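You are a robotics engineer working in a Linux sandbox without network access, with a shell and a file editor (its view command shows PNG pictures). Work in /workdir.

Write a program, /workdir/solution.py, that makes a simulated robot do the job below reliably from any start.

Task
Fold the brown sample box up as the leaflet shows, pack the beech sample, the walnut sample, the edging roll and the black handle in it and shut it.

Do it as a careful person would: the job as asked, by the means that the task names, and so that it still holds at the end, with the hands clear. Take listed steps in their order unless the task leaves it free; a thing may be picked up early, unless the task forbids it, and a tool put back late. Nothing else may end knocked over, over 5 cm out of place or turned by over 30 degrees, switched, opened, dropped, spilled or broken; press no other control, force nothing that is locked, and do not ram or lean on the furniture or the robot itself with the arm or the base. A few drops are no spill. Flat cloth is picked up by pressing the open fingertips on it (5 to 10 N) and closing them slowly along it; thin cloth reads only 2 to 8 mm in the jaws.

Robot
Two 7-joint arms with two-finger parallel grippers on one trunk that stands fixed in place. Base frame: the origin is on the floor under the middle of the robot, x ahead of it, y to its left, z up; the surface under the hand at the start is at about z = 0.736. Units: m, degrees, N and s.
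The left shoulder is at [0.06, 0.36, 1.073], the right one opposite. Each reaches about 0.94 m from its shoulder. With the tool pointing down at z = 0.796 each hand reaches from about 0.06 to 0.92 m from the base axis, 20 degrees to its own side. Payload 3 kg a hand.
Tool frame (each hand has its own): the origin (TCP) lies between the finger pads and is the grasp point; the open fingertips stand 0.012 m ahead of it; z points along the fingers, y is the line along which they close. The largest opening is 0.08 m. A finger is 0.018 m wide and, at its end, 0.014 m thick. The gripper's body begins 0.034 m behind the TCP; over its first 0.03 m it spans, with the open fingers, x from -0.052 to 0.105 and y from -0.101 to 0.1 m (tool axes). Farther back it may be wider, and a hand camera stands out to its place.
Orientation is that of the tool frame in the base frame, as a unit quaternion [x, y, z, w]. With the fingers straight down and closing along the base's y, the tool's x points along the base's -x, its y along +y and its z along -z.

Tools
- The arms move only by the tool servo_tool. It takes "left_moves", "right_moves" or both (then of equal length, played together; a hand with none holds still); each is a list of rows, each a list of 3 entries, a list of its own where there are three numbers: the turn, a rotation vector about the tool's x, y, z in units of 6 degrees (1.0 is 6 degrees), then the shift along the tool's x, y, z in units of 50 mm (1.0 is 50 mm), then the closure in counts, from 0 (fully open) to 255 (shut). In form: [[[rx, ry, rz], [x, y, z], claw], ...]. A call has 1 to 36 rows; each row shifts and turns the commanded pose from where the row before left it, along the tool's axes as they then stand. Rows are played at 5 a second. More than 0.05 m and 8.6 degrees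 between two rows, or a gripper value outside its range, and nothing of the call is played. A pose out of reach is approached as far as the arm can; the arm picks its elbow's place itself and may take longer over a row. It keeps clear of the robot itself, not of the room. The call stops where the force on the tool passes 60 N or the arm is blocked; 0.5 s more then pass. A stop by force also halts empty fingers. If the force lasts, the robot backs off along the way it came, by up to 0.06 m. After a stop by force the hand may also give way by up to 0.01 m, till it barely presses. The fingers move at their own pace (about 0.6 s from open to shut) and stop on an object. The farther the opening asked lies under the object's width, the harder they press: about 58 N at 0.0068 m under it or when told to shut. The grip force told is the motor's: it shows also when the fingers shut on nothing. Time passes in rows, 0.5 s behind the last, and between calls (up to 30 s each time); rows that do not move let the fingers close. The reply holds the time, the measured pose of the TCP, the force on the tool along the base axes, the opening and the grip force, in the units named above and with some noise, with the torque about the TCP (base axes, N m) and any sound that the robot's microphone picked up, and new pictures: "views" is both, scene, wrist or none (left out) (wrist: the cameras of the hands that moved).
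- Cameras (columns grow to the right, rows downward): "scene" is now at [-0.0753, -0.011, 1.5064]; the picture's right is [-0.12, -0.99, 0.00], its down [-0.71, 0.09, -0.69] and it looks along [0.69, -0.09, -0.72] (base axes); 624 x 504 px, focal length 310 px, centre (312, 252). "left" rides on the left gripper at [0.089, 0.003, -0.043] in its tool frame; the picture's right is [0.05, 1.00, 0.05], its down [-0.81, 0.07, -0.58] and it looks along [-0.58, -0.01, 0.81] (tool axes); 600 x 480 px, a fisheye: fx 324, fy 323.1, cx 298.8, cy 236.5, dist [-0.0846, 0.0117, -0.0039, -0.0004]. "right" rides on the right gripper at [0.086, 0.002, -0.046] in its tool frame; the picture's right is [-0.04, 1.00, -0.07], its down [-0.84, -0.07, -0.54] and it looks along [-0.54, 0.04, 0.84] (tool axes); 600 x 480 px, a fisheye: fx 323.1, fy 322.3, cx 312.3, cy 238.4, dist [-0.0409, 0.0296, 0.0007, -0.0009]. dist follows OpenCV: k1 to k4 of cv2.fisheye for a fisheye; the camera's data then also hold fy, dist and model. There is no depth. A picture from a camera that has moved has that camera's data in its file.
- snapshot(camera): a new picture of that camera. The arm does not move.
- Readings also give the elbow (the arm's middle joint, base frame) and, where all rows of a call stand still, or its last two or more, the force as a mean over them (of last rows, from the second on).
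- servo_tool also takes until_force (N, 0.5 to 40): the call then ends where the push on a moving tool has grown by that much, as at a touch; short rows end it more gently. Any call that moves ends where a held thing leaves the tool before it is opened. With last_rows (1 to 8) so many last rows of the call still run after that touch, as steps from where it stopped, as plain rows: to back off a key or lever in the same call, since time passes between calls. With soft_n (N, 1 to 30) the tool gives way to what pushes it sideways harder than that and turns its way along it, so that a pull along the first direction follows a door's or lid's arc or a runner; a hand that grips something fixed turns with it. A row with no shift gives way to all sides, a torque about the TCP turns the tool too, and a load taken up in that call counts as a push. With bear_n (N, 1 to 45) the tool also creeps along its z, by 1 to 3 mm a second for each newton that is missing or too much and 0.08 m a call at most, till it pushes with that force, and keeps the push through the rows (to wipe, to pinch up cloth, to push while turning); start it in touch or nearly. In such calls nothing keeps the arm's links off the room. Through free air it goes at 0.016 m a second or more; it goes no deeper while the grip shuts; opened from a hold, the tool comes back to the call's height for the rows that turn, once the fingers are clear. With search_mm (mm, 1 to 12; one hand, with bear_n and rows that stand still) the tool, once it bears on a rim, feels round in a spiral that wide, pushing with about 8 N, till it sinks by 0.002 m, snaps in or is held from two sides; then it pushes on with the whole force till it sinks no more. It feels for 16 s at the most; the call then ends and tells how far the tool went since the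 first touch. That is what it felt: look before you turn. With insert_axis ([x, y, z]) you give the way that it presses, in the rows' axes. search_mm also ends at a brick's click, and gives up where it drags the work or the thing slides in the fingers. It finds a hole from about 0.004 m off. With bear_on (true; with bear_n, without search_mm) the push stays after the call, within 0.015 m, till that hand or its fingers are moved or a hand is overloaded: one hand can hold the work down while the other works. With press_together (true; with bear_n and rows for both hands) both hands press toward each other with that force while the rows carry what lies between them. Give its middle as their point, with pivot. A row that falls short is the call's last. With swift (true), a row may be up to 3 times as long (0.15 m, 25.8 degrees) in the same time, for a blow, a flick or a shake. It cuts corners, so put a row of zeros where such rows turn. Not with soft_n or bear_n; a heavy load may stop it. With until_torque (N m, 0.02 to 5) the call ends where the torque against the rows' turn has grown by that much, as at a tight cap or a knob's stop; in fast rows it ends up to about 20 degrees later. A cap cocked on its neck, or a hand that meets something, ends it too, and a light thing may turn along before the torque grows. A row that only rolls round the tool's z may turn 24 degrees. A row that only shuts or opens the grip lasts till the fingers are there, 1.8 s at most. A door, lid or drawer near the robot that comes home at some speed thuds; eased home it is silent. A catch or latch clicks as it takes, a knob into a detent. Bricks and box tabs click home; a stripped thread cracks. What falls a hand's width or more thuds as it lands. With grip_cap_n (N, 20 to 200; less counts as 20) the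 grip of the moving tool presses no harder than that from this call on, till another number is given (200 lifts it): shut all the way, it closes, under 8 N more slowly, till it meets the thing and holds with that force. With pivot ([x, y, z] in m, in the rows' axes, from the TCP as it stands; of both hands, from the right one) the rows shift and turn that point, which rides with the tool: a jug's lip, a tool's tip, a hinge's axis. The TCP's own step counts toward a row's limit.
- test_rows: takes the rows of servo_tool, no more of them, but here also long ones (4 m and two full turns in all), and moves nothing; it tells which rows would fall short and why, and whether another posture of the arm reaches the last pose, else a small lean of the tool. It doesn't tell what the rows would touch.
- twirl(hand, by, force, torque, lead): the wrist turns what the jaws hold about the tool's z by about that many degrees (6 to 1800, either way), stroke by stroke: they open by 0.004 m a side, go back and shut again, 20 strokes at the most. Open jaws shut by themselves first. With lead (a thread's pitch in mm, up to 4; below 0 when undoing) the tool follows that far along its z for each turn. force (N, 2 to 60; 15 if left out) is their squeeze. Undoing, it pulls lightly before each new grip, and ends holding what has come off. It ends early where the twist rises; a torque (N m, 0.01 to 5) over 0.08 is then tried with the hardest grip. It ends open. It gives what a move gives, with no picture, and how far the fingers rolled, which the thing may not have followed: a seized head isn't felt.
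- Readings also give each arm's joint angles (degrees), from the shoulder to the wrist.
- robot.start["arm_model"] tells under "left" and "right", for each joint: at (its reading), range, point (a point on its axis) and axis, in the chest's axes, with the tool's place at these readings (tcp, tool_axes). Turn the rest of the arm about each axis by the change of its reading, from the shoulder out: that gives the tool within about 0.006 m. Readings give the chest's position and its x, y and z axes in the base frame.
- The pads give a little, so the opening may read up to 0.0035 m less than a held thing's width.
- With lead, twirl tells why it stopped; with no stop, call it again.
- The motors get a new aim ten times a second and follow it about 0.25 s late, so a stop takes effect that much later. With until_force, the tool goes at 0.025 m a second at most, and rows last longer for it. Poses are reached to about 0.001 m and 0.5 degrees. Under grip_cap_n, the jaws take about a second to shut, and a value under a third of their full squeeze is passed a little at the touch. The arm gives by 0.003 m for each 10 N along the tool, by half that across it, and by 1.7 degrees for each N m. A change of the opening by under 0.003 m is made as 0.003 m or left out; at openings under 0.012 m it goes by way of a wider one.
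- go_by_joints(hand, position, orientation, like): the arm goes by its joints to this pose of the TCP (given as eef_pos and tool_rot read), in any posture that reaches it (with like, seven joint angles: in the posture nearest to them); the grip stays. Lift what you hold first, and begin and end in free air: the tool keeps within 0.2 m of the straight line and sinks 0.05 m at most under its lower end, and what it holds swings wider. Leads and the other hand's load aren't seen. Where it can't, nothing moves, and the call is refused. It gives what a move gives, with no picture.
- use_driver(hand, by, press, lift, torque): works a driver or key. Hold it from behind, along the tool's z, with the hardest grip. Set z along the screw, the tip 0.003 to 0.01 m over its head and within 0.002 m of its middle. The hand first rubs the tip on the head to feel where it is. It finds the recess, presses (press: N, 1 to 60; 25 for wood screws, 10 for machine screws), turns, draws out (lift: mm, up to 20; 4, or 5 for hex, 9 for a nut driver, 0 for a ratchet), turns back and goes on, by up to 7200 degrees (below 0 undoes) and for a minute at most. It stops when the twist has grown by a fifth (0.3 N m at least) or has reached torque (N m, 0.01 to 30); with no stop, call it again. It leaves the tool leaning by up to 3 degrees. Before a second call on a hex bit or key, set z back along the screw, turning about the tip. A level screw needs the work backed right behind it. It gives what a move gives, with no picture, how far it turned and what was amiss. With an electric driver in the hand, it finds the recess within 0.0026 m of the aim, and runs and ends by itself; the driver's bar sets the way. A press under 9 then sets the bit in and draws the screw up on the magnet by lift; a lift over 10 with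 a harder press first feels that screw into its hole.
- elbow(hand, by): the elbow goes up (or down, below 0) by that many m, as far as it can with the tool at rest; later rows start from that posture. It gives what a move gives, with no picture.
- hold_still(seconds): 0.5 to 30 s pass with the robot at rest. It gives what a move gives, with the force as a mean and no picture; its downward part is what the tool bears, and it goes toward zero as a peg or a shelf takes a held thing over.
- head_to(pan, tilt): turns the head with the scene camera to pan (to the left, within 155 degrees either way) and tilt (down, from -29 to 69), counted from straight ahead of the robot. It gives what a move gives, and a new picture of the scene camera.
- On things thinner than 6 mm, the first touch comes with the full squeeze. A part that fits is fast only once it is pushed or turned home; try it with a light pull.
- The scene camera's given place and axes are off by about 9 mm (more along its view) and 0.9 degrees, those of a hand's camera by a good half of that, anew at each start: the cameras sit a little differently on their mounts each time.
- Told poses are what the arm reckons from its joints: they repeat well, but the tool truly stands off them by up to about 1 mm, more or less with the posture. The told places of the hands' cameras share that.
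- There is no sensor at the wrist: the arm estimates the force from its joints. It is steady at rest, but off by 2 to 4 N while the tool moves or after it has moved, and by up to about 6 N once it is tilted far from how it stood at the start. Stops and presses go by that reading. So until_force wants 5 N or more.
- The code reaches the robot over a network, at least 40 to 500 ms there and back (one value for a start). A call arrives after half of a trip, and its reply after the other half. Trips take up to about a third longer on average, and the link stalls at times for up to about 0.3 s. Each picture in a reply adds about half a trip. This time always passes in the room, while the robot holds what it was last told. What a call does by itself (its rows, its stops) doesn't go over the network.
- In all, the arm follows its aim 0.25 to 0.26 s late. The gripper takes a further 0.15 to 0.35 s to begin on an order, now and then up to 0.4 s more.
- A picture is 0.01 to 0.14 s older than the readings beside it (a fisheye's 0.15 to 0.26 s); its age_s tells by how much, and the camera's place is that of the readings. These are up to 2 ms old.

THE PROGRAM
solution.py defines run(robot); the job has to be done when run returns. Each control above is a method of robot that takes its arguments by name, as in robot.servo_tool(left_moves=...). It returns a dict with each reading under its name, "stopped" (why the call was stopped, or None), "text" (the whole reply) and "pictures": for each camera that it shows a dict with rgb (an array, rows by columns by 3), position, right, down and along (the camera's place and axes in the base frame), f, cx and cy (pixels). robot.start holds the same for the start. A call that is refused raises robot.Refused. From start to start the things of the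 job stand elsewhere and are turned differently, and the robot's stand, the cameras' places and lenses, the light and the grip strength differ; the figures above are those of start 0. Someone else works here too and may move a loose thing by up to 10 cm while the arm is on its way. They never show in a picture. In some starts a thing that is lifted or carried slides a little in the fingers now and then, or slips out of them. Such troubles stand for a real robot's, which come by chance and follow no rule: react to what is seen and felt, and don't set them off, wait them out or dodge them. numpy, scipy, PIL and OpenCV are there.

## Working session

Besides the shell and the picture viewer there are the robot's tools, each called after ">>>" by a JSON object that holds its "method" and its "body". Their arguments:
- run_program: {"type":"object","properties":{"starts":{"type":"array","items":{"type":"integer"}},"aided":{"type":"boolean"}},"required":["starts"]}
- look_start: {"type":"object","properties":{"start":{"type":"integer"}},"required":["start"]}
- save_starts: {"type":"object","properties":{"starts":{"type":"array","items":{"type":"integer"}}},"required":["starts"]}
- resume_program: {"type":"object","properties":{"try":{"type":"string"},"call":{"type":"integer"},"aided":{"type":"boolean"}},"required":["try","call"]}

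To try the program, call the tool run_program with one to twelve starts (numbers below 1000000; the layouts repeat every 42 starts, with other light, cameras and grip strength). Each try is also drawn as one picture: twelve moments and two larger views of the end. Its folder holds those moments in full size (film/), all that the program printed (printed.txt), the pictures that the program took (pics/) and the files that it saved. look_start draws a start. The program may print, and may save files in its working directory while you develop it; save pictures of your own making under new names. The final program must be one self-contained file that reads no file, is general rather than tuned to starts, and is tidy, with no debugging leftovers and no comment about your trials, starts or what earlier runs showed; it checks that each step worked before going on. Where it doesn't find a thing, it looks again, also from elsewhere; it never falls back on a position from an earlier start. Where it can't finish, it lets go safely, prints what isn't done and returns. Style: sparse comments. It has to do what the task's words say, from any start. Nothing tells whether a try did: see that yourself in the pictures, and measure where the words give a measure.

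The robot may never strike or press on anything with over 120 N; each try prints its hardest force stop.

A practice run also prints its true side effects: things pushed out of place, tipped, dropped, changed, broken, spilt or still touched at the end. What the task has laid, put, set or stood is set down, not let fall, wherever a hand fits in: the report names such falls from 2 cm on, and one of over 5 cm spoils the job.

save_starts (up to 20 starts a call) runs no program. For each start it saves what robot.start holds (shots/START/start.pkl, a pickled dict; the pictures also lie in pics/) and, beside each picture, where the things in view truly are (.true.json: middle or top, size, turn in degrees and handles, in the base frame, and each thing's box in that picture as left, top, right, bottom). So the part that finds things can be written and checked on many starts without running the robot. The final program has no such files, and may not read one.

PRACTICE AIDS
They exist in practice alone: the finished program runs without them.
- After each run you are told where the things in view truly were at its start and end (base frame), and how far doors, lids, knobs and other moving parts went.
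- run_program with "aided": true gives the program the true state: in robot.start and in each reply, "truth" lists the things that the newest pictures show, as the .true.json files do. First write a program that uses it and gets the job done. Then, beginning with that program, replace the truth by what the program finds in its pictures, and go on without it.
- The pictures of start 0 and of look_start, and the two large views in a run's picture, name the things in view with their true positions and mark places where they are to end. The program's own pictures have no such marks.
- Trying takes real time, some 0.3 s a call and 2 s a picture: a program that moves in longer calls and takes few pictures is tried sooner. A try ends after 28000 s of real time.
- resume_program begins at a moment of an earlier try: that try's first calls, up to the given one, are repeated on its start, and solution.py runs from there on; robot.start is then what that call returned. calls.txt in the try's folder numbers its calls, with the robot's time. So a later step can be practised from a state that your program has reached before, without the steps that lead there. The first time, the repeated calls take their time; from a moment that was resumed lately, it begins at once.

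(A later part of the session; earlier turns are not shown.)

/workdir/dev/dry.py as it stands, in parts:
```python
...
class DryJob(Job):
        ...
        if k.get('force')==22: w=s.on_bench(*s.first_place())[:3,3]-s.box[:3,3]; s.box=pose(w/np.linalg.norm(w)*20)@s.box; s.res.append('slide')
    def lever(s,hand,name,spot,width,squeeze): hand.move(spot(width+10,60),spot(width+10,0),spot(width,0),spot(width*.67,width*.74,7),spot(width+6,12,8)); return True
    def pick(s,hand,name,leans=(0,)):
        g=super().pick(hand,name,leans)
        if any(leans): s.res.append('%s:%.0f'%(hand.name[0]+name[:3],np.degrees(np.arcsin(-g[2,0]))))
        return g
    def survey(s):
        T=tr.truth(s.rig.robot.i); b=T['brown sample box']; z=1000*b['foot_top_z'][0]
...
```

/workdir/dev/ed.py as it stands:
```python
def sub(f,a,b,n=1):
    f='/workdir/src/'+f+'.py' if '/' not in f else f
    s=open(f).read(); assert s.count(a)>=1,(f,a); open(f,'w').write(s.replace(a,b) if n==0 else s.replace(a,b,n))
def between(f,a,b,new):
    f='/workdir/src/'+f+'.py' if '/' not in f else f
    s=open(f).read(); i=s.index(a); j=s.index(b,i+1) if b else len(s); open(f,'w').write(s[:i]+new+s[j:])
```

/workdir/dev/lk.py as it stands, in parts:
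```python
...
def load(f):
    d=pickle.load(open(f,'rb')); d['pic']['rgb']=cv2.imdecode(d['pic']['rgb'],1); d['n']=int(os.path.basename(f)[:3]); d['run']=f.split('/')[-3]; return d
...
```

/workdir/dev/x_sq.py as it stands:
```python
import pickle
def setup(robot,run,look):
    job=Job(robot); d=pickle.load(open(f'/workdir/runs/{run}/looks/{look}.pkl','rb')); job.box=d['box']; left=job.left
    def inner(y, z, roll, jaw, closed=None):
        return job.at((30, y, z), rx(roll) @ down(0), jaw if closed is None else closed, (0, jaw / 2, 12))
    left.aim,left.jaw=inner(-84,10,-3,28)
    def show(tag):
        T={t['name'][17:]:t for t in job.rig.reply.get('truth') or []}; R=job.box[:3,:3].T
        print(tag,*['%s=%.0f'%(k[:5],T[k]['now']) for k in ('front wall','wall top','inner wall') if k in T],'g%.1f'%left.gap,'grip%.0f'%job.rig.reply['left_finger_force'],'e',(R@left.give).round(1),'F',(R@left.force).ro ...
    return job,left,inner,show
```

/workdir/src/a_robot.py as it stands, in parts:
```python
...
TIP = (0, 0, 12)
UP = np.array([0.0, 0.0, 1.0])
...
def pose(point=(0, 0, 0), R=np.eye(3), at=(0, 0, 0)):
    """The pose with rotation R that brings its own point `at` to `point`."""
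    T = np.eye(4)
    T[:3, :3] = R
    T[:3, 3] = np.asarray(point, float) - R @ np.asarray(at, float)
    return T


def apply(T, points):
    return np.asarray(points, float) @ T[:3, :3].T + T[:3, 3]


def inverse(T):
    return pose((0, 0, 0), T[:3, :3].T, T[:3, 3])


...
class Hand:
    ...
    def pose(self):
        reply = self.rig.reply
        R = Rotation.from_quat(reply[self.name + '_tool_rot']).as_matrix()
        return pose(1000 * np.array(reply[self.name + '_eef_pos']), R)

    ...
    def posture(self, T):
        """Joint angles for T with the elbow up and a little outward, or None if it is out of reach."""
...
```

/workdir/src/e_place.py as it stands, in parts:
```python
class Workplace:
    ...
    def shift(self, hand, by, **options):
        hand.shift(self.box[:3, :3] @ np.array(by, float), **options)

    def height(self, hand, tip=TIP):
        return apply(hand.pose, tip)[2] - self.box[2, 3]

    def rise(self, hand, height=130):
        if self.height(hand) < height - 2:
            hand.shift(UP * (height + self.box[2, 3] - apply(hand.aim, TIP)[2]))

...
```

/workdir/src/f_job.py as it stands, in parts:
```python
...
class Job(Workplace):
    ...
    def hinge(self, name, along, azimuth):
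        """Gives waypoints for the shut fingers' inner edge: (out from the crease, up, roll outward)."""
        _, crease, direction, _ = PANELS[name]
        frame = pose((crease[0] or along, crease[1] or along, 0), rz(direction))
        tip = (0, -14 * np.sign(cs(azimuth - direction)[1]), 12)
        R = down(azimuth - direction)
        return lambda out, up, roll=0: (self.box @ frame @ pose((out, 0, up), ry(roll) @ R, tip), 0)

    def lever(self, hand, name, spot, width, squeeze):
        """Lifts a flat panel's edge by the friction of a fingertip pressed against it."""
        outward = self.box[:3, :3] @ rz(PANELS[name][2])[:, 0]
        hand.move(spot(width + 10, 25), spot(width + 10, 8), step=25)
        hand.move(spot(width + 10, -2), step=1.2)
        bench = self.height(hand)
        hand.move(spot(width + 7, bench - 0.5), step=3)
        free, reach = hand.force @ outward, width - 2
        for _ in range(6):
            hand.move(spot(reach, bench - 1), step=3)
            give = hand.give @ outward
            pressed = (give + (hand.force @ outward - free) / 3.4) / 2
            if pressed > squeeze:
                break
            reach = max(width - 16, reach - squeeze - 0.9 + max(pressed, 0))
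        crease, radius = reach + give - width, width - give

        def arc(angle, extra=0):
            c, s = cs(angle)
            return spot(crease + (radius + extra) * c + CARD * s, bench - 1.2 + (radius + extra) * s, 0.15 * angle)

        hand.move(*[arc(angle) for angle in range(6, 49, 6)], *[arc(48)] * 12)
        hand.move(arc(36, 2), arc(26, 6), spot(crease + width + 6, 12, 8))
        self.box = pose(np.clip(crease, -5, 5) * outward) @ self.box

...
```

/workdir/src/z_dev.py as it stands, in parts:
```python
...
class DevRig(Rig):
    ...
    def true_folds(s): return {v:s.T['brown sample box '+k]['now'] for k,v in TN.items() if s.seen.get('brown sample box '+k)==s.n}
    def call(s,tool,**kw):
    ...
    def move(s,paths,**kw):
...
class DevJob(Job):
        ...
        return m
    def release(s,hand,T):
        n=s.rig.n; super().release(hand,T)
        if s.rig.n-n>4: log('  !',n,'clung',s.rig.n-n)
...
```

>>> {"method": "resume_program", "body": {"try": "067_start121", "call": 335}}

```text
start 121: the program ran to its end; ended at 691 s after 12 calls; force stops 0; side effects: sb box back is still touched; sb box lid is still touched; sb box right dust is still touched; sb box left back ear is still touched; picture: runs/074_start121/film.png
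truly, at the start (base frame, m): brown sample box middle [0.568, 0.213, 0.743], turned -11.0 degrees; beech sample middle [0.519, -0.021, 0.75], turned -96.0 degrees; brown sample box inside top [0.568, 0.215, 0.744], turned -11.0 degrees; walnut sample middle [0.769, -0.123, 0.75], turned 1.0 degrees; edging roll middle [0.679, -0.106, 0.751], turned 156.0 degrees; black handle middle [0.643, -0.233, 0.747], turned 2.0 degrees; brown sample box right side middle [0.677, 0.192, 0.743], turned to 0.0 degrees (shut 90.0, open 0.0); brown sample box back wall middle [0.588, 0.318, 0.743], turned to -0.0 degrees (shut 90.0, open 0.0); brown sample box right back ear middle [0.697, 0.296, 0.743], turned to 0.0 degrees (shut 90.0, open 0.0); brown sample box front wall middle [0.548, 0.109, 0.743], turned to -0.0 degrees (shut 90.0, open 0.0); brown sample box left side middle [0.459, 0.234, 0.743], turned to 0.0 degrees (shut 90.0, open 0.0); brown sample box right front ear middle [0.657, 0.087, 0.743], turned to -0.0 degrees (shut 90.0, open 0.0); brown sample box wall top middle [0.543, 0.081, 0.743], turned to -0.0 degrees (shut 90.0, open 0.0); large grommet middle [0.64, -0.467, 0.756], turned -90.0 degrees; brown sample box left back ear middle [0.479, 0.338, 0.743], turned to 0.0 degrees (shut 90.0, open 0.0); large grommet cover middle [0.555, -0.467, 0.759], turned -90.0 degrees
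truly, at the end (base frame, m): brown sample box middle [0.659, 0.101, 0.743], turned 100.0 degrees; beech sample middle [0.56, -0.125, 0.75], turned -90.0 degrees; brown sample box inside top [0.657, 0.101, 0.744], turned 100.0 degrees; walnut sample middle [0.769, -0.123, 0.75], turned 1.0 degrees; edging roll middle [0.679, -0.106, 0.751], turned 156.0 degrees; black handle middle [0.643, -0.233, 0.747], turned 2.0 degrees; brown sample box right lid wing middle [0.434, 0.164, 0.743], turned to 0.6 degrees (shut 90.0, open 0.0); brown sample box lid middle [0.455, 0.065, 0.743], turned to 0.0 degrees (shut 90.0, open 0.0); brown sample box left lid wing middle [0.466, -0.016, 0.762], turned to 91.8 degrees (shut 90.0, open 0.0); brown sample box back wall middle [0.554, 0.082, 0.743], turned to -0.0 degrees (shut 90.0, open 0.0); brown sample box left back ear middle [0.594, 0.03, 0.767], turned to 93.0 degrees (shut 90.0, open 0.0); brown sample box right back ear middle [0.572, 0.145, 0.767], turned to 90.8 degrees (shut 90.0, open 0.0); brown sample box lid flap middle [0.36, 0.048, 0.743], turned to 0.1 degrees (shut 90.0, open 0.0); brown sample box left side middle [0.674, 0.016, 0.767], turned to 91.6 degrees (shut 90.0, open 0.0); brown sample box right side middle [0.644, 0.186, 0.767], turned to 90.8 degrees (shut 90.0, open 0.0); brown sample box inner wall middle [0.733, 0.114, 0.768], turned to 88.4 degrees (shut 90.0, open 0.0)
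truly, parts that move: brown sample box right side turns from 90 (shut) to 0 (open) degrees: 0 at the start, 0 to 153.2 on the way, 90.8 at the end; brown sample box back wall turns from 90 (shut) to 0 (open) degrees: -0 at the start, -0.3 to 0.1 on the way, -0 at the end; brown sample box right back ear turns from 90 (shut) to 0 (open) degrees: 0 at the start, -53.6 to 155 on the way, 90.8 at the end; brown sample box front wall turns from 90 (shut) to 0 (open) degrees: -0 at the start, -0 to 91 on the way, 89.4 at the end; brown sample box left side turns from 90 (shut) to 0 (open) degrees: 0 at the start, 0 to 154.5 on the way, 91.6 at the end; brown sample box right front ear turns from 90 (shut) to 0 (open) degrees: -0 at the start, -53.7 to 148.5 on the way, 89.6 at the end; brown sample box wall top turns from 90 (shut) to 0 (open) degrees: -0 at the start, -0 to 97.8 on the way, 90.8 at the end; brown sample box left back ear turns from 90 (shut) to 0 (open) degrees: 0 at the start, -58.2 to 155.9 on the way, 93 at the end
time_s: 678.8
left_eef_pos: [0.392, 0.201, 0.7537]
left_tool_rot: [-0.088, 0.996, 0.001, 0.001]
left_force: [-0.3, 1.8, 2.1]
left_wrist_torque: [-0.4, -0.05, 0.12]
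left_finger_gap: 0.0
left_finger_force: 0.0
left_joint angles: [14.3, 20.6, 4.2, 156.7, -30.5, 3.2, 58.8]
left_elbow: [0.241, 0.3081, 1.3401]
right_eef_pos: [0.5036, 0.0344, 0.7579]
right_tool_rot: [0.762, -0.635, -0.095, -0.083]
right_force: [-2.8, -4.0, 29.4]
right_wrist_torque: [-0.13, -0.11, -0.13]
right_finger_gap: 0.0594
right_finger_force: 2.1
right_joint angles: [13.3, 41.3, 24.7, 119.9, -9.7, 15.9, -59.5]
right_elbow: [0.3101, -0.2648, 1.261]
left joints allow a turn about the tool's z of: [300.0, -130.0]
chest position: [-0.0006, -0.0003, 1.0729]
chest axes: [[1.0, 0.0, 0.0006], [0.0, 1.0, 0.0001], [-0.0006, -0.0001, 1.0]]
head pan, tilt: [3.0, 47.9]
0 None [1.446e+02 2.451e+02 1.000e-01] [ 1. -0.  1.] [2.2 0.4 3.4] 0.1 [-0.38, -0.05, 0.1] [-2.8 -4.1 29.8]
1 None [1.442e+02 2.452e+02 1.000e-01] [1.5 0.1 1. ] [ 4.3 -1.3  3.5] 0.0 [-0.39, -0.09, 0.13] [-2.9 -3.9 29.7]
2 None [1.418e+02 2.452e+02 1.000e-01] [0.2 0.1 1. ] [2.8 0.6 3.9] 0.1 [-0.41, -0.09, 0.08] [-2.8 -3.7 29.5]
3 None [ 1.413e+02  2.457e+02 -1.000e-01] [0.6 0.6 0.8] [ 3.7 -0.7  3.7] 0.0 [-0.38, -0.14, 0.12] [-3.  -4.2 30.2]
4 None [ 1.401e+02  2.455e+02 -1.000e-01] [0.5 0.4 0.8] [3.5 0.3 4.2] 0.0 [-0.34, -0.06, 0.15] [-3.  -4.  29.6]
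5 None [1.388e+02 2.455e+02 1.000e-01] [0.2 0.3 1. ] [3.  1.4 5. ] 0.0 [-0.31, -0.12, 0.18] [-2.5 -3.7 29.3]
6 None [138.  245.5   0. ] [0.4 0.3 0.9] [ 3.1 -0.7  2.5] 0.1 [-0.23, -0.2, 0.21] [-3.6 -4.6 30.2]
7 None [136.5 245.6   0. ] [-0.2  0.4  0.9] [2.8 1.  4.1] 0.1 [-0.32, -0.2, 0.24] [-2.7 -3.8 29.4]
8 None [136.5 245.6   0. ] [0.8 0.4 0.9] [2.6 1.2 4.2] 0.0 [-0.34, -0.2, 0.24] [-2.7 -4.  29.8]
9 None [136.1 245.2   0. ] [1.5 0.1 0.9] [4.5 1.2 4.1] 0.0 [-0.32, -0.15, 0.15] [-2.9 -4.2 29.4]
10 None [136.  245.3   0. ] [2.3 0.1 0.9] [9.1 1.3 5.9] 0.1 [-0.29, -0.16, 0.13] [-2.5 -4.1 29.8]
11 None [135.9 245.3   0. ] [3.2 0.1 0.9] [11.7  0.9  6.5] 0.0 [-0.29, -0.16, 0.14] [-2.3 -4.3 29.8]
```

```bash
cd /workdir; cat dev/x_sq.py - <<'E' | dev/x
def run(robot):
    np.set_printoptions(suppress=True)
    job=Job(robot); job.box=pickle.load(open('/workdir/runs/067_start121/looks/349.pkl','rb'))['box']; h=job.left; h.jaw=0; R=job.box[:3,:3].T
    print(h.model['range'].tolist())
    spot=job.hinge(('wing',1),245,90); h.aim=spot(49.1,-.4)[0]
    for k in range(8):
        st=h.move(spot(40.1 if k%2==0 else 49.1,-.9),step=3,may_stop=True,views='both' if k==0 else 'none'); r=job.rig.reply
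        print(k,r['stopped'] and r['stopped'][:90],apply(inverse(job.box),apply(h.pose,TIP)).round(1),(R@h.give).round(1),(R@h.force).round(1),h.joints,(R@job.right.force).round())
E
```

```text
(no output)
```

>>> {"method": "resume_program", "body": {"try": "067_start121", "call": 335}}

```text
start 121: the program ran to its end; ended at 691 s after 8 calls; force stops 2, the hardest at 60 N; side effects: sb box lid is still touched; picture: runs/075_start121/film.png
truly, at the start (base frame, m): brown sample box middle [0.568, 0.213, 0.743], turned -11.0 degrees; beech sample middle [0.519, -0.021, 0.75], turned -96.0 degrees; brown sample box inside top [0.568, 0.215, 0.744], turned -11.0 degrees; walnut sample middle [0.769, -0.123, 0.75], turned 1.0 degrees; edging roll middle [0.679, -0.106, 0.751], turned 156.0 degrees; black handle middle [0.643, -0.233, 0.747], turned 2.0 degrees; brown sample box right side middle [0.677, 0.192, 0.743], turned to 0.0 degrees (shut 90.0, open 0.0); brown sample box back wall middle [0.588, 0.318, 0.743], turned to -0.0 degrees (shut 90.0, open 0.0); brown sample box right back ear middle [0.697, 0.296, 0.743], turned to 0.0 degrees (shut 90.0, open 0.0); brown sample box front wall middle [0.548, 0.109, 0.743], turned to -0.0 degrees (shut 90.0, open 0.0); brown sample box left side middle [0.459, 0.234, 0.743], turned to 0.0 degrees (shut 90.0, open 0.0); brown sample box right front ear middle [0.657, 0.087, 0.743], turned to -0.0 degrees (shut 90.0, open 0.0); brown sample box wall top middle [0.543, 0.081, 0.743], turned to -0.0 degrees (shut 90.0, open 0.0); large grommet middle [0.64, -0.467, 0.756], turned -90.0 degrees; brown sample box left back ear middle [0.479, 0.338, 0.743], turned to 0.0 degrees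 (shut 90.0, open 0.0); large grommet cover middle [0.555, -0.467, 0.759], turned -90.0 degrees
truly, at the end (base frame, m): brown sample box middle [0.66, 0.101, 0.743], turned 100.0 degrees; beech sample middle [0.56, -0.125, 0.75], turned -90.0 degrees; brown sample box inside top [0.658, 0.1, 0.744], turned 100.0 degrees; walnut sample middle [0.769, -0.123, 0.75], turned 1.0 degrees; edging roll middle [0.679, -0.106, 0.751], turned 156.0 degrees; black handle middle [0.643, -0.233, 0.747], turned 2.0 degrees; brown sample box right lid wing middle [0.435, 0.163, 0.743], turned to 0.8 degrees (shut 90.0, open 0.0); brown sample box lid middle [0.456, 0.065, 0.743], turned to 0.0 degrees (shut 90.0, open 0.0); brown sample box left lid wing middle [0.467, -0.016, 0.762], turned to 91.8 degrees (shut 90.0, open 0.0); brown sample box back wall middle [0.555, 0.082, 0.743], turned to -0.0 degrees (shut 90.0, open 0.0); brown sample box left back ear middle [0.594, 0.03, 0.767], turned to 91.9 degrees (shut 90.0, open 0.0); brown sample box right back ear middle [0.573, 0.145, 0.767], turned to 90.8 degrees (shut 90.0, open 0.0); brown sample box lid flap middle [0.361, 0.048, 0.743], turned to 0.1 degrees (shut 90.0, open 0.0); brown sample box left side middle [0.675, 0.016, 0.767], turned to 91.6 degrees (shut 90.0, open 0.0); brown sample box right side middle [0.645, 0.185, 0.767], turned to 90.8 degrees (shut 90.0, open 0.0); brown sample box inner wall middle [0.733, 0.114, 0.768], turned to 88.4 degrees (shut 90.0, open 0.0)
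truly, parts that move: brown sample box right side turns from 90 (shut) to 0 (open) degrees: 0 at the start, 0 to 90.8 on the way, 90.8 at the end; brown sample box back wall turns from 90 (shut) to 0 (open) degrees: -0 at the start, -0 to -0 on the way, -0 at the end; brown sample box right back ear turns from 90 (shut) to 0 (open) degrees: 0 at the start, 0 to 90.8 on the way, 90.8 at the end; brown sample box front wall turns from 90 (shut) to 0 (open) degrees: -0 at the start, -0 to -0 on the way, -0 at the end; brown sample box left side turns from 90 (shut) to 0 (open) degrees: 0 at the start, 0 to 91.6 on the way, 91.6 at the end; brown sample box right front ear turns from 90 (shut) to 0 (open) degrees: -0 at the start, -0 to -0 on the way, -0 at the end; brown sample box wall top turns from 90 (shut) to 0 (open) degrees: -0 at the start, -0 to -0 on the way, -0 at the end; brown sample box left back ear turns from 90 (shut) to 0 (open) degrees: 0 at the start, 0 to 93 on the way, 91.9 at the end
[[-164.0, 164.0], [-99.0, 99.0], [-164.0, 164.0], [6.0, 174.0], [-164.0, 164.0], [-33.0, 179.0], [-209.0, 119.0]]
0 stopped in row 4 (left hand): the force on the tool passed its limit at 60 N (the readings [140.5 244.7   0.3] [0. 0. 0.] [0.9 0.5 0.1] [ 14.2  20.7   4.9 156.2 -30.    3.7  58.9] [-1.  2.  3.]
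1 None [144.  244.9   0.1] [-1.  -0.1  1. ] [-1.1 -0.1  3. ] [ 14.   20.6   4.5 156.6 -30.3   3.1  58.6] [-0.  2.  3.]
2 stopped in row 3 (left hand): the force on the tool passed its limit at 60 N (the readings [137.9 245.2   0.1] [0. 0. 0.] [1.7 0.2 0.8] [ 14.5  20.8   4.9 156.2 -29.9   3.6  59. ] [ 1.  1. -0.]
3 None [145.3 245.1   0.2] [0.3 0.1 1.1] [-1.5  2.3  3.8] [ 13.8  20.5   4.5 156.8 -30.2   3.1  58.3] [ 0.  0. -1.]
4 None [136.9 245.3   0.1] [0.9 0.3 1. ] [3.  1.5 5.5] [ 14.6  20.8   5.1 156.  -29.6   3.7  58.9] [ 0.  1. -1.]
5 None [145.4 245.    0.1] [0.4 0.  1. ] [-1.1  2.1  5. ] [ 13.9  20.5   4.5 156.8 -30.1   3.1  58.2] [ 1.  0. -1.]
6 None [137.5 245.1   0.1] [1.5 0.1 1. ] [ 5.2 -0.5  4.8] [ 14.7  20.8   4.9 156.1 -29.5   3.7  58.8] [ 1.  0. -2.]
7 None [145.1 245.3   0.1] [0.1 0.3 1. ] [-1.1  1.   4.2] [ 14.1  20.5   4.4 156.8 -29.9   3.1  58.2] [ 0.  0. -2.]
```

```bash
cd /workdir; cat dev/x_sq.py - <<'E' | dev/x
def run(robot):
    np.set_printoptions(suppress=True)
    job=Job(robot); job.box=pickle.load(open('/workdir/runs/067_start121/looks/349.pkl','rb'))['box']; h=job.left; h.jaw=0; R=job.box[:3,:3].T
    job.rise(job.right,30); interp=np.interp
    for along,sw,z in ((245,5,-.9),(245,5,4),(245,15,-.9),(245,28,-.9),(225,15,-.9),(205,15,-.9)):
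        spot=job.hinge(('wing',1),along,90); h.shift(30*UP); h.move(spot(60,30))
        np.interp=lambda *a:sw; q=h.posture(h.aim); np.interp=interp
        job.rig.call('go_by_joints', hand=h.name, position=(h.aim[:3, 3] / 1000).tolist(), orientation=Rotation.from_matrix(h.aim[:3, :3]).as_quat().tolist(), like=q.tolist())
        h.move(spot(52,8),step=20); h.move(spot(52,z),step=2,may_stop=True); out=''
        for k in range(12):
            st=h.move(spot(43 if k%2==0 else 52,z),step=3,may_stop=True); out+='X' if st else '.'
        print(along,sw,z,out,h.joints)
E
```

```text
(no output)
```

>>> {"method": "resume_program", "body": {"try": "067_start121", "call": 335}}

```text
start 121: the program ran to its end; ended at 821 s after 103 calls; force stops 8, the hardest at 60 N; side effects: none; picture: runs/076_start121/film.png
truly, at the start (base frame, m): brown sample box middle [0.568, 0.213, 0.743], turned -11.0 degrees; beech sample middle [0.519, -0.021, 0.75], turned -96.0 degrees; brown sample box inside top [0.568, 0.215, 0.744], turned -11.0 degrees; walnut sample middle [0.769, -0.123, 0.75], turned 1.0 degrees; edging roll middle [0.679, -0.106, 0.751], turned 156.0 degrees; black handle middle [0.643, -0.233, 0.747], turned 2.0 degrees; brown sample box right side middle [0.677, 0.192, 0.743], turned to 0.0 degrees (shut 90.0, open 0.0); brown sample box back wall middle [0.588, 0.318, 0.743], turned to -0.0 degrees (shut 90.0, open 0.0); brown sample box right back ear middle [0.697, 0.296, 0.743], turned to 0.0 degrees (shut 90.0, open 0.0); brown sample box front wall middle [0.548, 0.109, 0.743], turned to -0.0 degrees (shut 90.0, open 0.0); brown sample box left side middle [0.459, 0.234, 0.743], turned to 0.0 degrees (shut 90.0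, open 0.0); brown sample box right front ear middle [0.657, 0.087, 0.743], turned to -0.0 degrees (shut 90.0, open 0.0); brown sample box wall top middle [0.543, 0.081, 0.743], turned to -0.0 degrees (shut 90.0, open 0.0); large grommet middle [0.64, -0.467, 0.756], turned -90.0 degrees; brown sample box left back ear middle [0.479, 0.338, 0.743], turned to 0.0 degrees (shut 90.0, open 0.0); large grommet cover middle [0.555, -0.467, 0.759], turned -90.0 degrees
truly, at the end (base frame, m): brown sample box middle [0.658, 0.1, 0.743], turned 100.0 degrees; beech sample middle [0.56, -0.125, 0.75], turned -90.0 degrees; brown sample box inside top [0.656, 0.099, 0.744], turned 100.0 degrees; walnut sample middle [0.769, -0.123, 0.75], turned 1.0 degrees; edging roll middle [0.679, -0.106, 0.751], turned 156.0 degrees; black handle middle [0.643, -0.233, 0.747], turned 2.0 degrees; brown sample box right lid wing middle [0.433, 0.163, 0.743], turned to 0.9 degrees (shut 90.0, open 0.0); brown sample box left lid wing middle [0.465, -0.017, 0.762], turned to 91.8 degrees (shut 90.0, open 0.0); brown sample box lid middle [0.454, 0.064, 0.743], turned to 0.0 degrees (shut 90.0, open 0.0); brown sample box back wall middle [0.553, 0.081, 0.743], turned to -0.0 degrees (shut 90.0, open 0.0); brown sample box left back ear middle [0.592, 0.029, 0.767], turned to 92.2 degrees (shut 90.0, open 0.0); brown sample box right back ear middle [0.571, 0.144, 0.767], turned to 90.8 degrees (shut 90.0, open 0.0); brown sample box lid flap middle [0.359, 0.047, 0.743], turned to 0.1 degrees (shut 90.0, open 0.0); brown sample box left side middle [0.673, 0.015, 0.767], turned to 91.6 degrees (shut 90.0, open 0.0); brown sample box right side middle [0.643, 0.185, 0.767], turned to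 90.8 degrees (shut 90.0, open 0.0); brown sample box inner wall middle [0.731, 0.113, 0.768], turned to 88.4 degrees (shut 90.0, open 0.0)
truly, parts that move: brown sample box right side turns from 90 (shut) to 0 (open) degrees: 0 at the start, 0 to 90.8 on the way, 90.8 at the end; brown sample box back wall turns from 90 (shut) to 0 (open) degrees: -0 at the start, -0 to -0 on the way, -0 at the end; brown sample box right back ear turns from 90 (shut) to 0 (open) degrees: 0 at the start, 0 to 90.8 on the way, 90.8 at the end; brown sample box front wall turns from 90 (shut) to 0 (open) degrees: -0 at the start, -0 to -0 on the way, -0 at the end; brown sample box left side turns from 90 (shut) to 0 (open) degrees: 0 at the start, 0 to 91.6 on the way, 91.6 at the end; brown sample box right front ear turns from 90 (shut) to 0 (open) degrees: -0 at the start, -0 to -0 on the way, -0 at the end; brown sample box wall top turns from 90 (shut) to 0 (open) degrees: -0 at the start, -0 to -0 on the way, -0 at the end; brown sample box left back ear turns from 90 (shut) to 0 (open) degrees: 0 at the start, 0 to 93 on the way, 92.2 at the end
245 5 -0.9 ..X......... [ 20.8  20.    1.4 158.2 -12.2   1.7  44.2]
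245 5 4 ............ [ 20.6  19.1   1.7 158.6 -11.5   2.3  43.5]
245 15 -0.9 ......X...X. [ 14.5  20.4   4.  157.2 -28.3   2.7  56.4]
245 28 -0.9 ....X.X.X... [ -0.2  22.1  14.1 154.3 -51.6   6.6  74.1]
225 15 -0.9 ......X...X. [ 11.5  21.4   5.9 154.5 -26.4   4.6  53.2]
205 15 -0.9 ............ [  9.4  22.5   7.1 151.8 -24.3   6.3  50. ]
```

```bash
cd /workdir; cat dev/x_sq.py - <<'E' | dev/x
def run(robot):
    np.set_printoptions(suppress=True)
    job=Job(robot); job.box=pickle.load(open('/workdir/runs/067_start121/looks/349.pkl','rb'))['box']; h=job.left; h.jaw=0; R=job.box[:3,:3].T
    job.rise(job.right,30)
    for along,step,z,o in ((245,3,-.9,0),(245,1,-.9,0),(245,3,0,0),(245,3,.5,0),(245,3,-2,0),(245,3,-.9,25),(205,3,-.9,0)):
        spot=job.hinge(('wing',1),along,90); h.shift(10*UP)
        h.move(spot(52+o,8),step=20); h.move(spot(52+o,z),step=2,may_stop=True); out=''; zs=[]; xs=[]
        for k in range(24):
            st=h.move(spot((43 if k%2==0 else 52)+o,z),step=step,may_stop=True); out+='X' if st else '.'; zs.append(job.height(h))
            if st: xs.append(round(apply(inverse(job.box),h.pose[:3,3])[0],1))
        print(along,step,z,o,out,np.round([min(zs[::2]),max(zs[::2])],1),*xs)
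E
```

```text
(no output)
```

>>> {"method": "resume_program", "body": {"try": "067_start121", "call": 335}}

```text
start 121: the program ran to its end; ended at 976 s after 190 calls; force stops 21, the hardest at 80 N; side effects: none; picture: runs/077_start121/film.png
truly, at the start (base frame, m): brown sample box middle [0.568, 0.213, 0.743], turned -11.0 degrees; beech sample middle [0.519, -0.021, 0.75], turned -96.0 degrees; brown sample box inside top [0.568, 0.215, 0.744], turned -11.0 degrees; walnut sample middle [0.769, -0.123, 0.75], turned 1.0 degrees; edging roll middle [0.679, -0.106, 0.751], turned 156.0 degrees; black handle middle [0.643, -0.233, 0.747], turned 2.0 degrees; brown sample box right side middle [0.677, 0.192, 0.743], turned to 0.0 degrees (shut 90.0, open 0.0); brown sample box back wall middle [0.588, 0.318, 0.743], turned to -0.0 degrees (shut 90.0, open 0.0); brown sample box right back ear middle [0.697, 0.296, 0.743], turned to 0.0 degrees (shut 90.0, open 0.0); brown sample box front wall middle [0.548, 0.109, 0.743], turned to -0.0 degrees (shut 90.0, open 0.0); brown sample box left side middle [0.459, 0.234, 0.743], turned to 0.0 degrees (shut 90.0, open 0.0); brown sample box right front ear middle [0.657, 0.087, 0.743], turned to -0.0 degrees (shut 90.0, open 0.0); brown sample box wall top middle [0.543, 0.081, 0.743], turned to -0.0 degrees (shut 90.0, open 0.0); large grommet middle [0.64, -0.467, 0.756], turned -90.0 degrees; brown sample box left back ear middle [0.479, 0.338, 0.743], turned to 0.0 degrees (shut 90.0, open 0.0); large grommet cover middle [0.555, -0.467, 0.759], turned -90.0 degrees
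truly, at the end (base frame, m): brown sample box middle [0.658, 0.1, 0.743], turned 100.0 degrees; beech sample middle [0.56, -0.125, 0.75], turned -90.0 degrees; brown sample box inside top [0.656, 0.099, 0.744], turned 100.0 degrees; walnut sample middle [0.769, -0.123, 0.75], turned 1.0 degrees; edging roll middle [0.679, -0.106, 0.751], turned 156.0 degrees; black handle middle [0.643, -0.233, 0.747], turned 2.0 degrees; brown sample box right lid wing middle [0.433, 0.163, 0.743], turned to 0.9 degrees (shut 90.0, open 0.0); brown sample box left lid wing middle [0.465, -0.017, 0.762], turned to 91.8 degrees (shut 90.0, open 0.0); brown sample box lid middle [0.454, 0.064, 0.743], turned to 0.0 degrees (shut 90.0, open 0.0); brown sample box back wall middle [0.553, 0.081, 0.743], turned to -0.0 degrees (shut 90.0, open 0.0); brown sample box left back ear middle [0.592, 0.029, 0.767], turned to 92.2 degrees (shut 90.0, open 0.0); brown sample box right back ear middle [0.571, 0.144, 0.767], turned to 90.8 degrees (shut 90.0, open 0.0); brown sample box lid flap middle [0.359, 0.047, 0.743], turned to 0.1 degrees (shut 90.0, open 0.0); brown sample box left side middle [0.673, 0.015, 0.767], turned to 91.6 degrees (shut 90.0, open 0.0); brown sample box right side middle [0.643, 0.185, 0.767], turned to 90.8 degrees (shut 90.0, open 0.0); brown sample box inner wall middle [0.731, 0.113, 0.768], turned to 88.4 degrees (shut 90.0, open 0.0)
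truly, parts that move: brown sample box right side turns from 90 (shut) to 0 (open) degrees: 0 at the start, 0 to 90.8 on the way, 90.8 at the end; brown sample box back wall turns from 90 (shut) to 0 (open) degrees: -0 at the start, -0 to -0 on the way, -0 at the end; brown sample box right back ear turns from 90 (shut) to 0 (open) degrees: 0 at the start, 0 to 90.8 on the way, 90.8 at the end; brown sample box front wall turns from 90 (shut) to 0 (open) degrees: -0 at the start, -0 to -0 on the way, -0 at the end; brown sample box left side turns from 90 (shut) to 0 (open) degrees: 0 at the start, 0 to 91.6 on the way, 91.6 at the end; brown sample box right front ear turns from 90 (shut) to 0 (open) degrees: -0 at the start, -0 to -0 on the way, -0 at the end; brown sample box wall top turns from 90 (shut) to 0 (open) degrees: -0 at the start, -0 to -0 on the way, -0 at the end; brown sample box left back ear turns from 90 (shut) to 0 (open) degrees: 0 at the start, 0 to 93 on the way, 92.2 at the end
245 3 -0.9 0 X.......X...........X.X. [-0.1  0.5] 143.6 142.8 143.3 139.3
245 1 -0.9 0 ........X.........X..... [-0.1  0.2] 141.6 140.9
245 3 0 0 ........................ [0.  0.8]
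245 3 0.5 0 ........................ [0.6 1. ]
245 3 -2 0 X...X.X.....X.X.X...X... [-0.1  0.2] 140.2 141.9 140.4 139.9 140.5 144.6 142.8
245 3 -0.9 25 ..X.X.X...X.X.X...X.X... [0.  0.9] 167.1 166.5 165.1 168.8 165.3 165.0 164.4 169.3
205 3 -0.9 0 ........................ [0.2 0.6]
```

```bash
cd /workdir; python3 - <<'E'
import sys; sys.path.insert(0,'dev')
from ed import *
sub('f_job',"hand.move(spot(width + 7, bench - 0.5), step=3)","hand.move(spot(width + 10, bench), spot(width + 7, bench), step=3)")
sub('f_job',"hand.move(spot(reach, bench - 1), step=3)","hand.move(spot(reach, bench), step=3)")
sub('z_dev',"    def release(s,hand,T):","""    def lever(s,hand,name,spot,width,squeeze):
        if squeeze>4: log('  !',s.rig.n,'second lever',name)
        super().lever(hand,name,spot,width,squeeze)
    def lock_front(s):
        n=s.rig.n; r=super().lock_front(); f=s.rig.true_folds(); s.res+=['lock %d top=%s ff%s'%(s.rig.n-n,f.get('top'),s.rig.reply['right_finger_force'])]; return r
    def release(s,hand,T):""")
E
dev/build "RETRY=True"; cat dev/q
```

```text
#!/bin/bash
/workdir/dev/p $1 | sed -E 's/\[[0-9]+ c[0-9]+( (flap|wing.|lid)=[0-9\/]+)?\] //g; s/\[0 c4[0-9] z[^]]*\]\] //; s/a move was stopped: stopped in //; s/; the commanded pose.*//' | grep -v '^real' | cut -c1-200
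```

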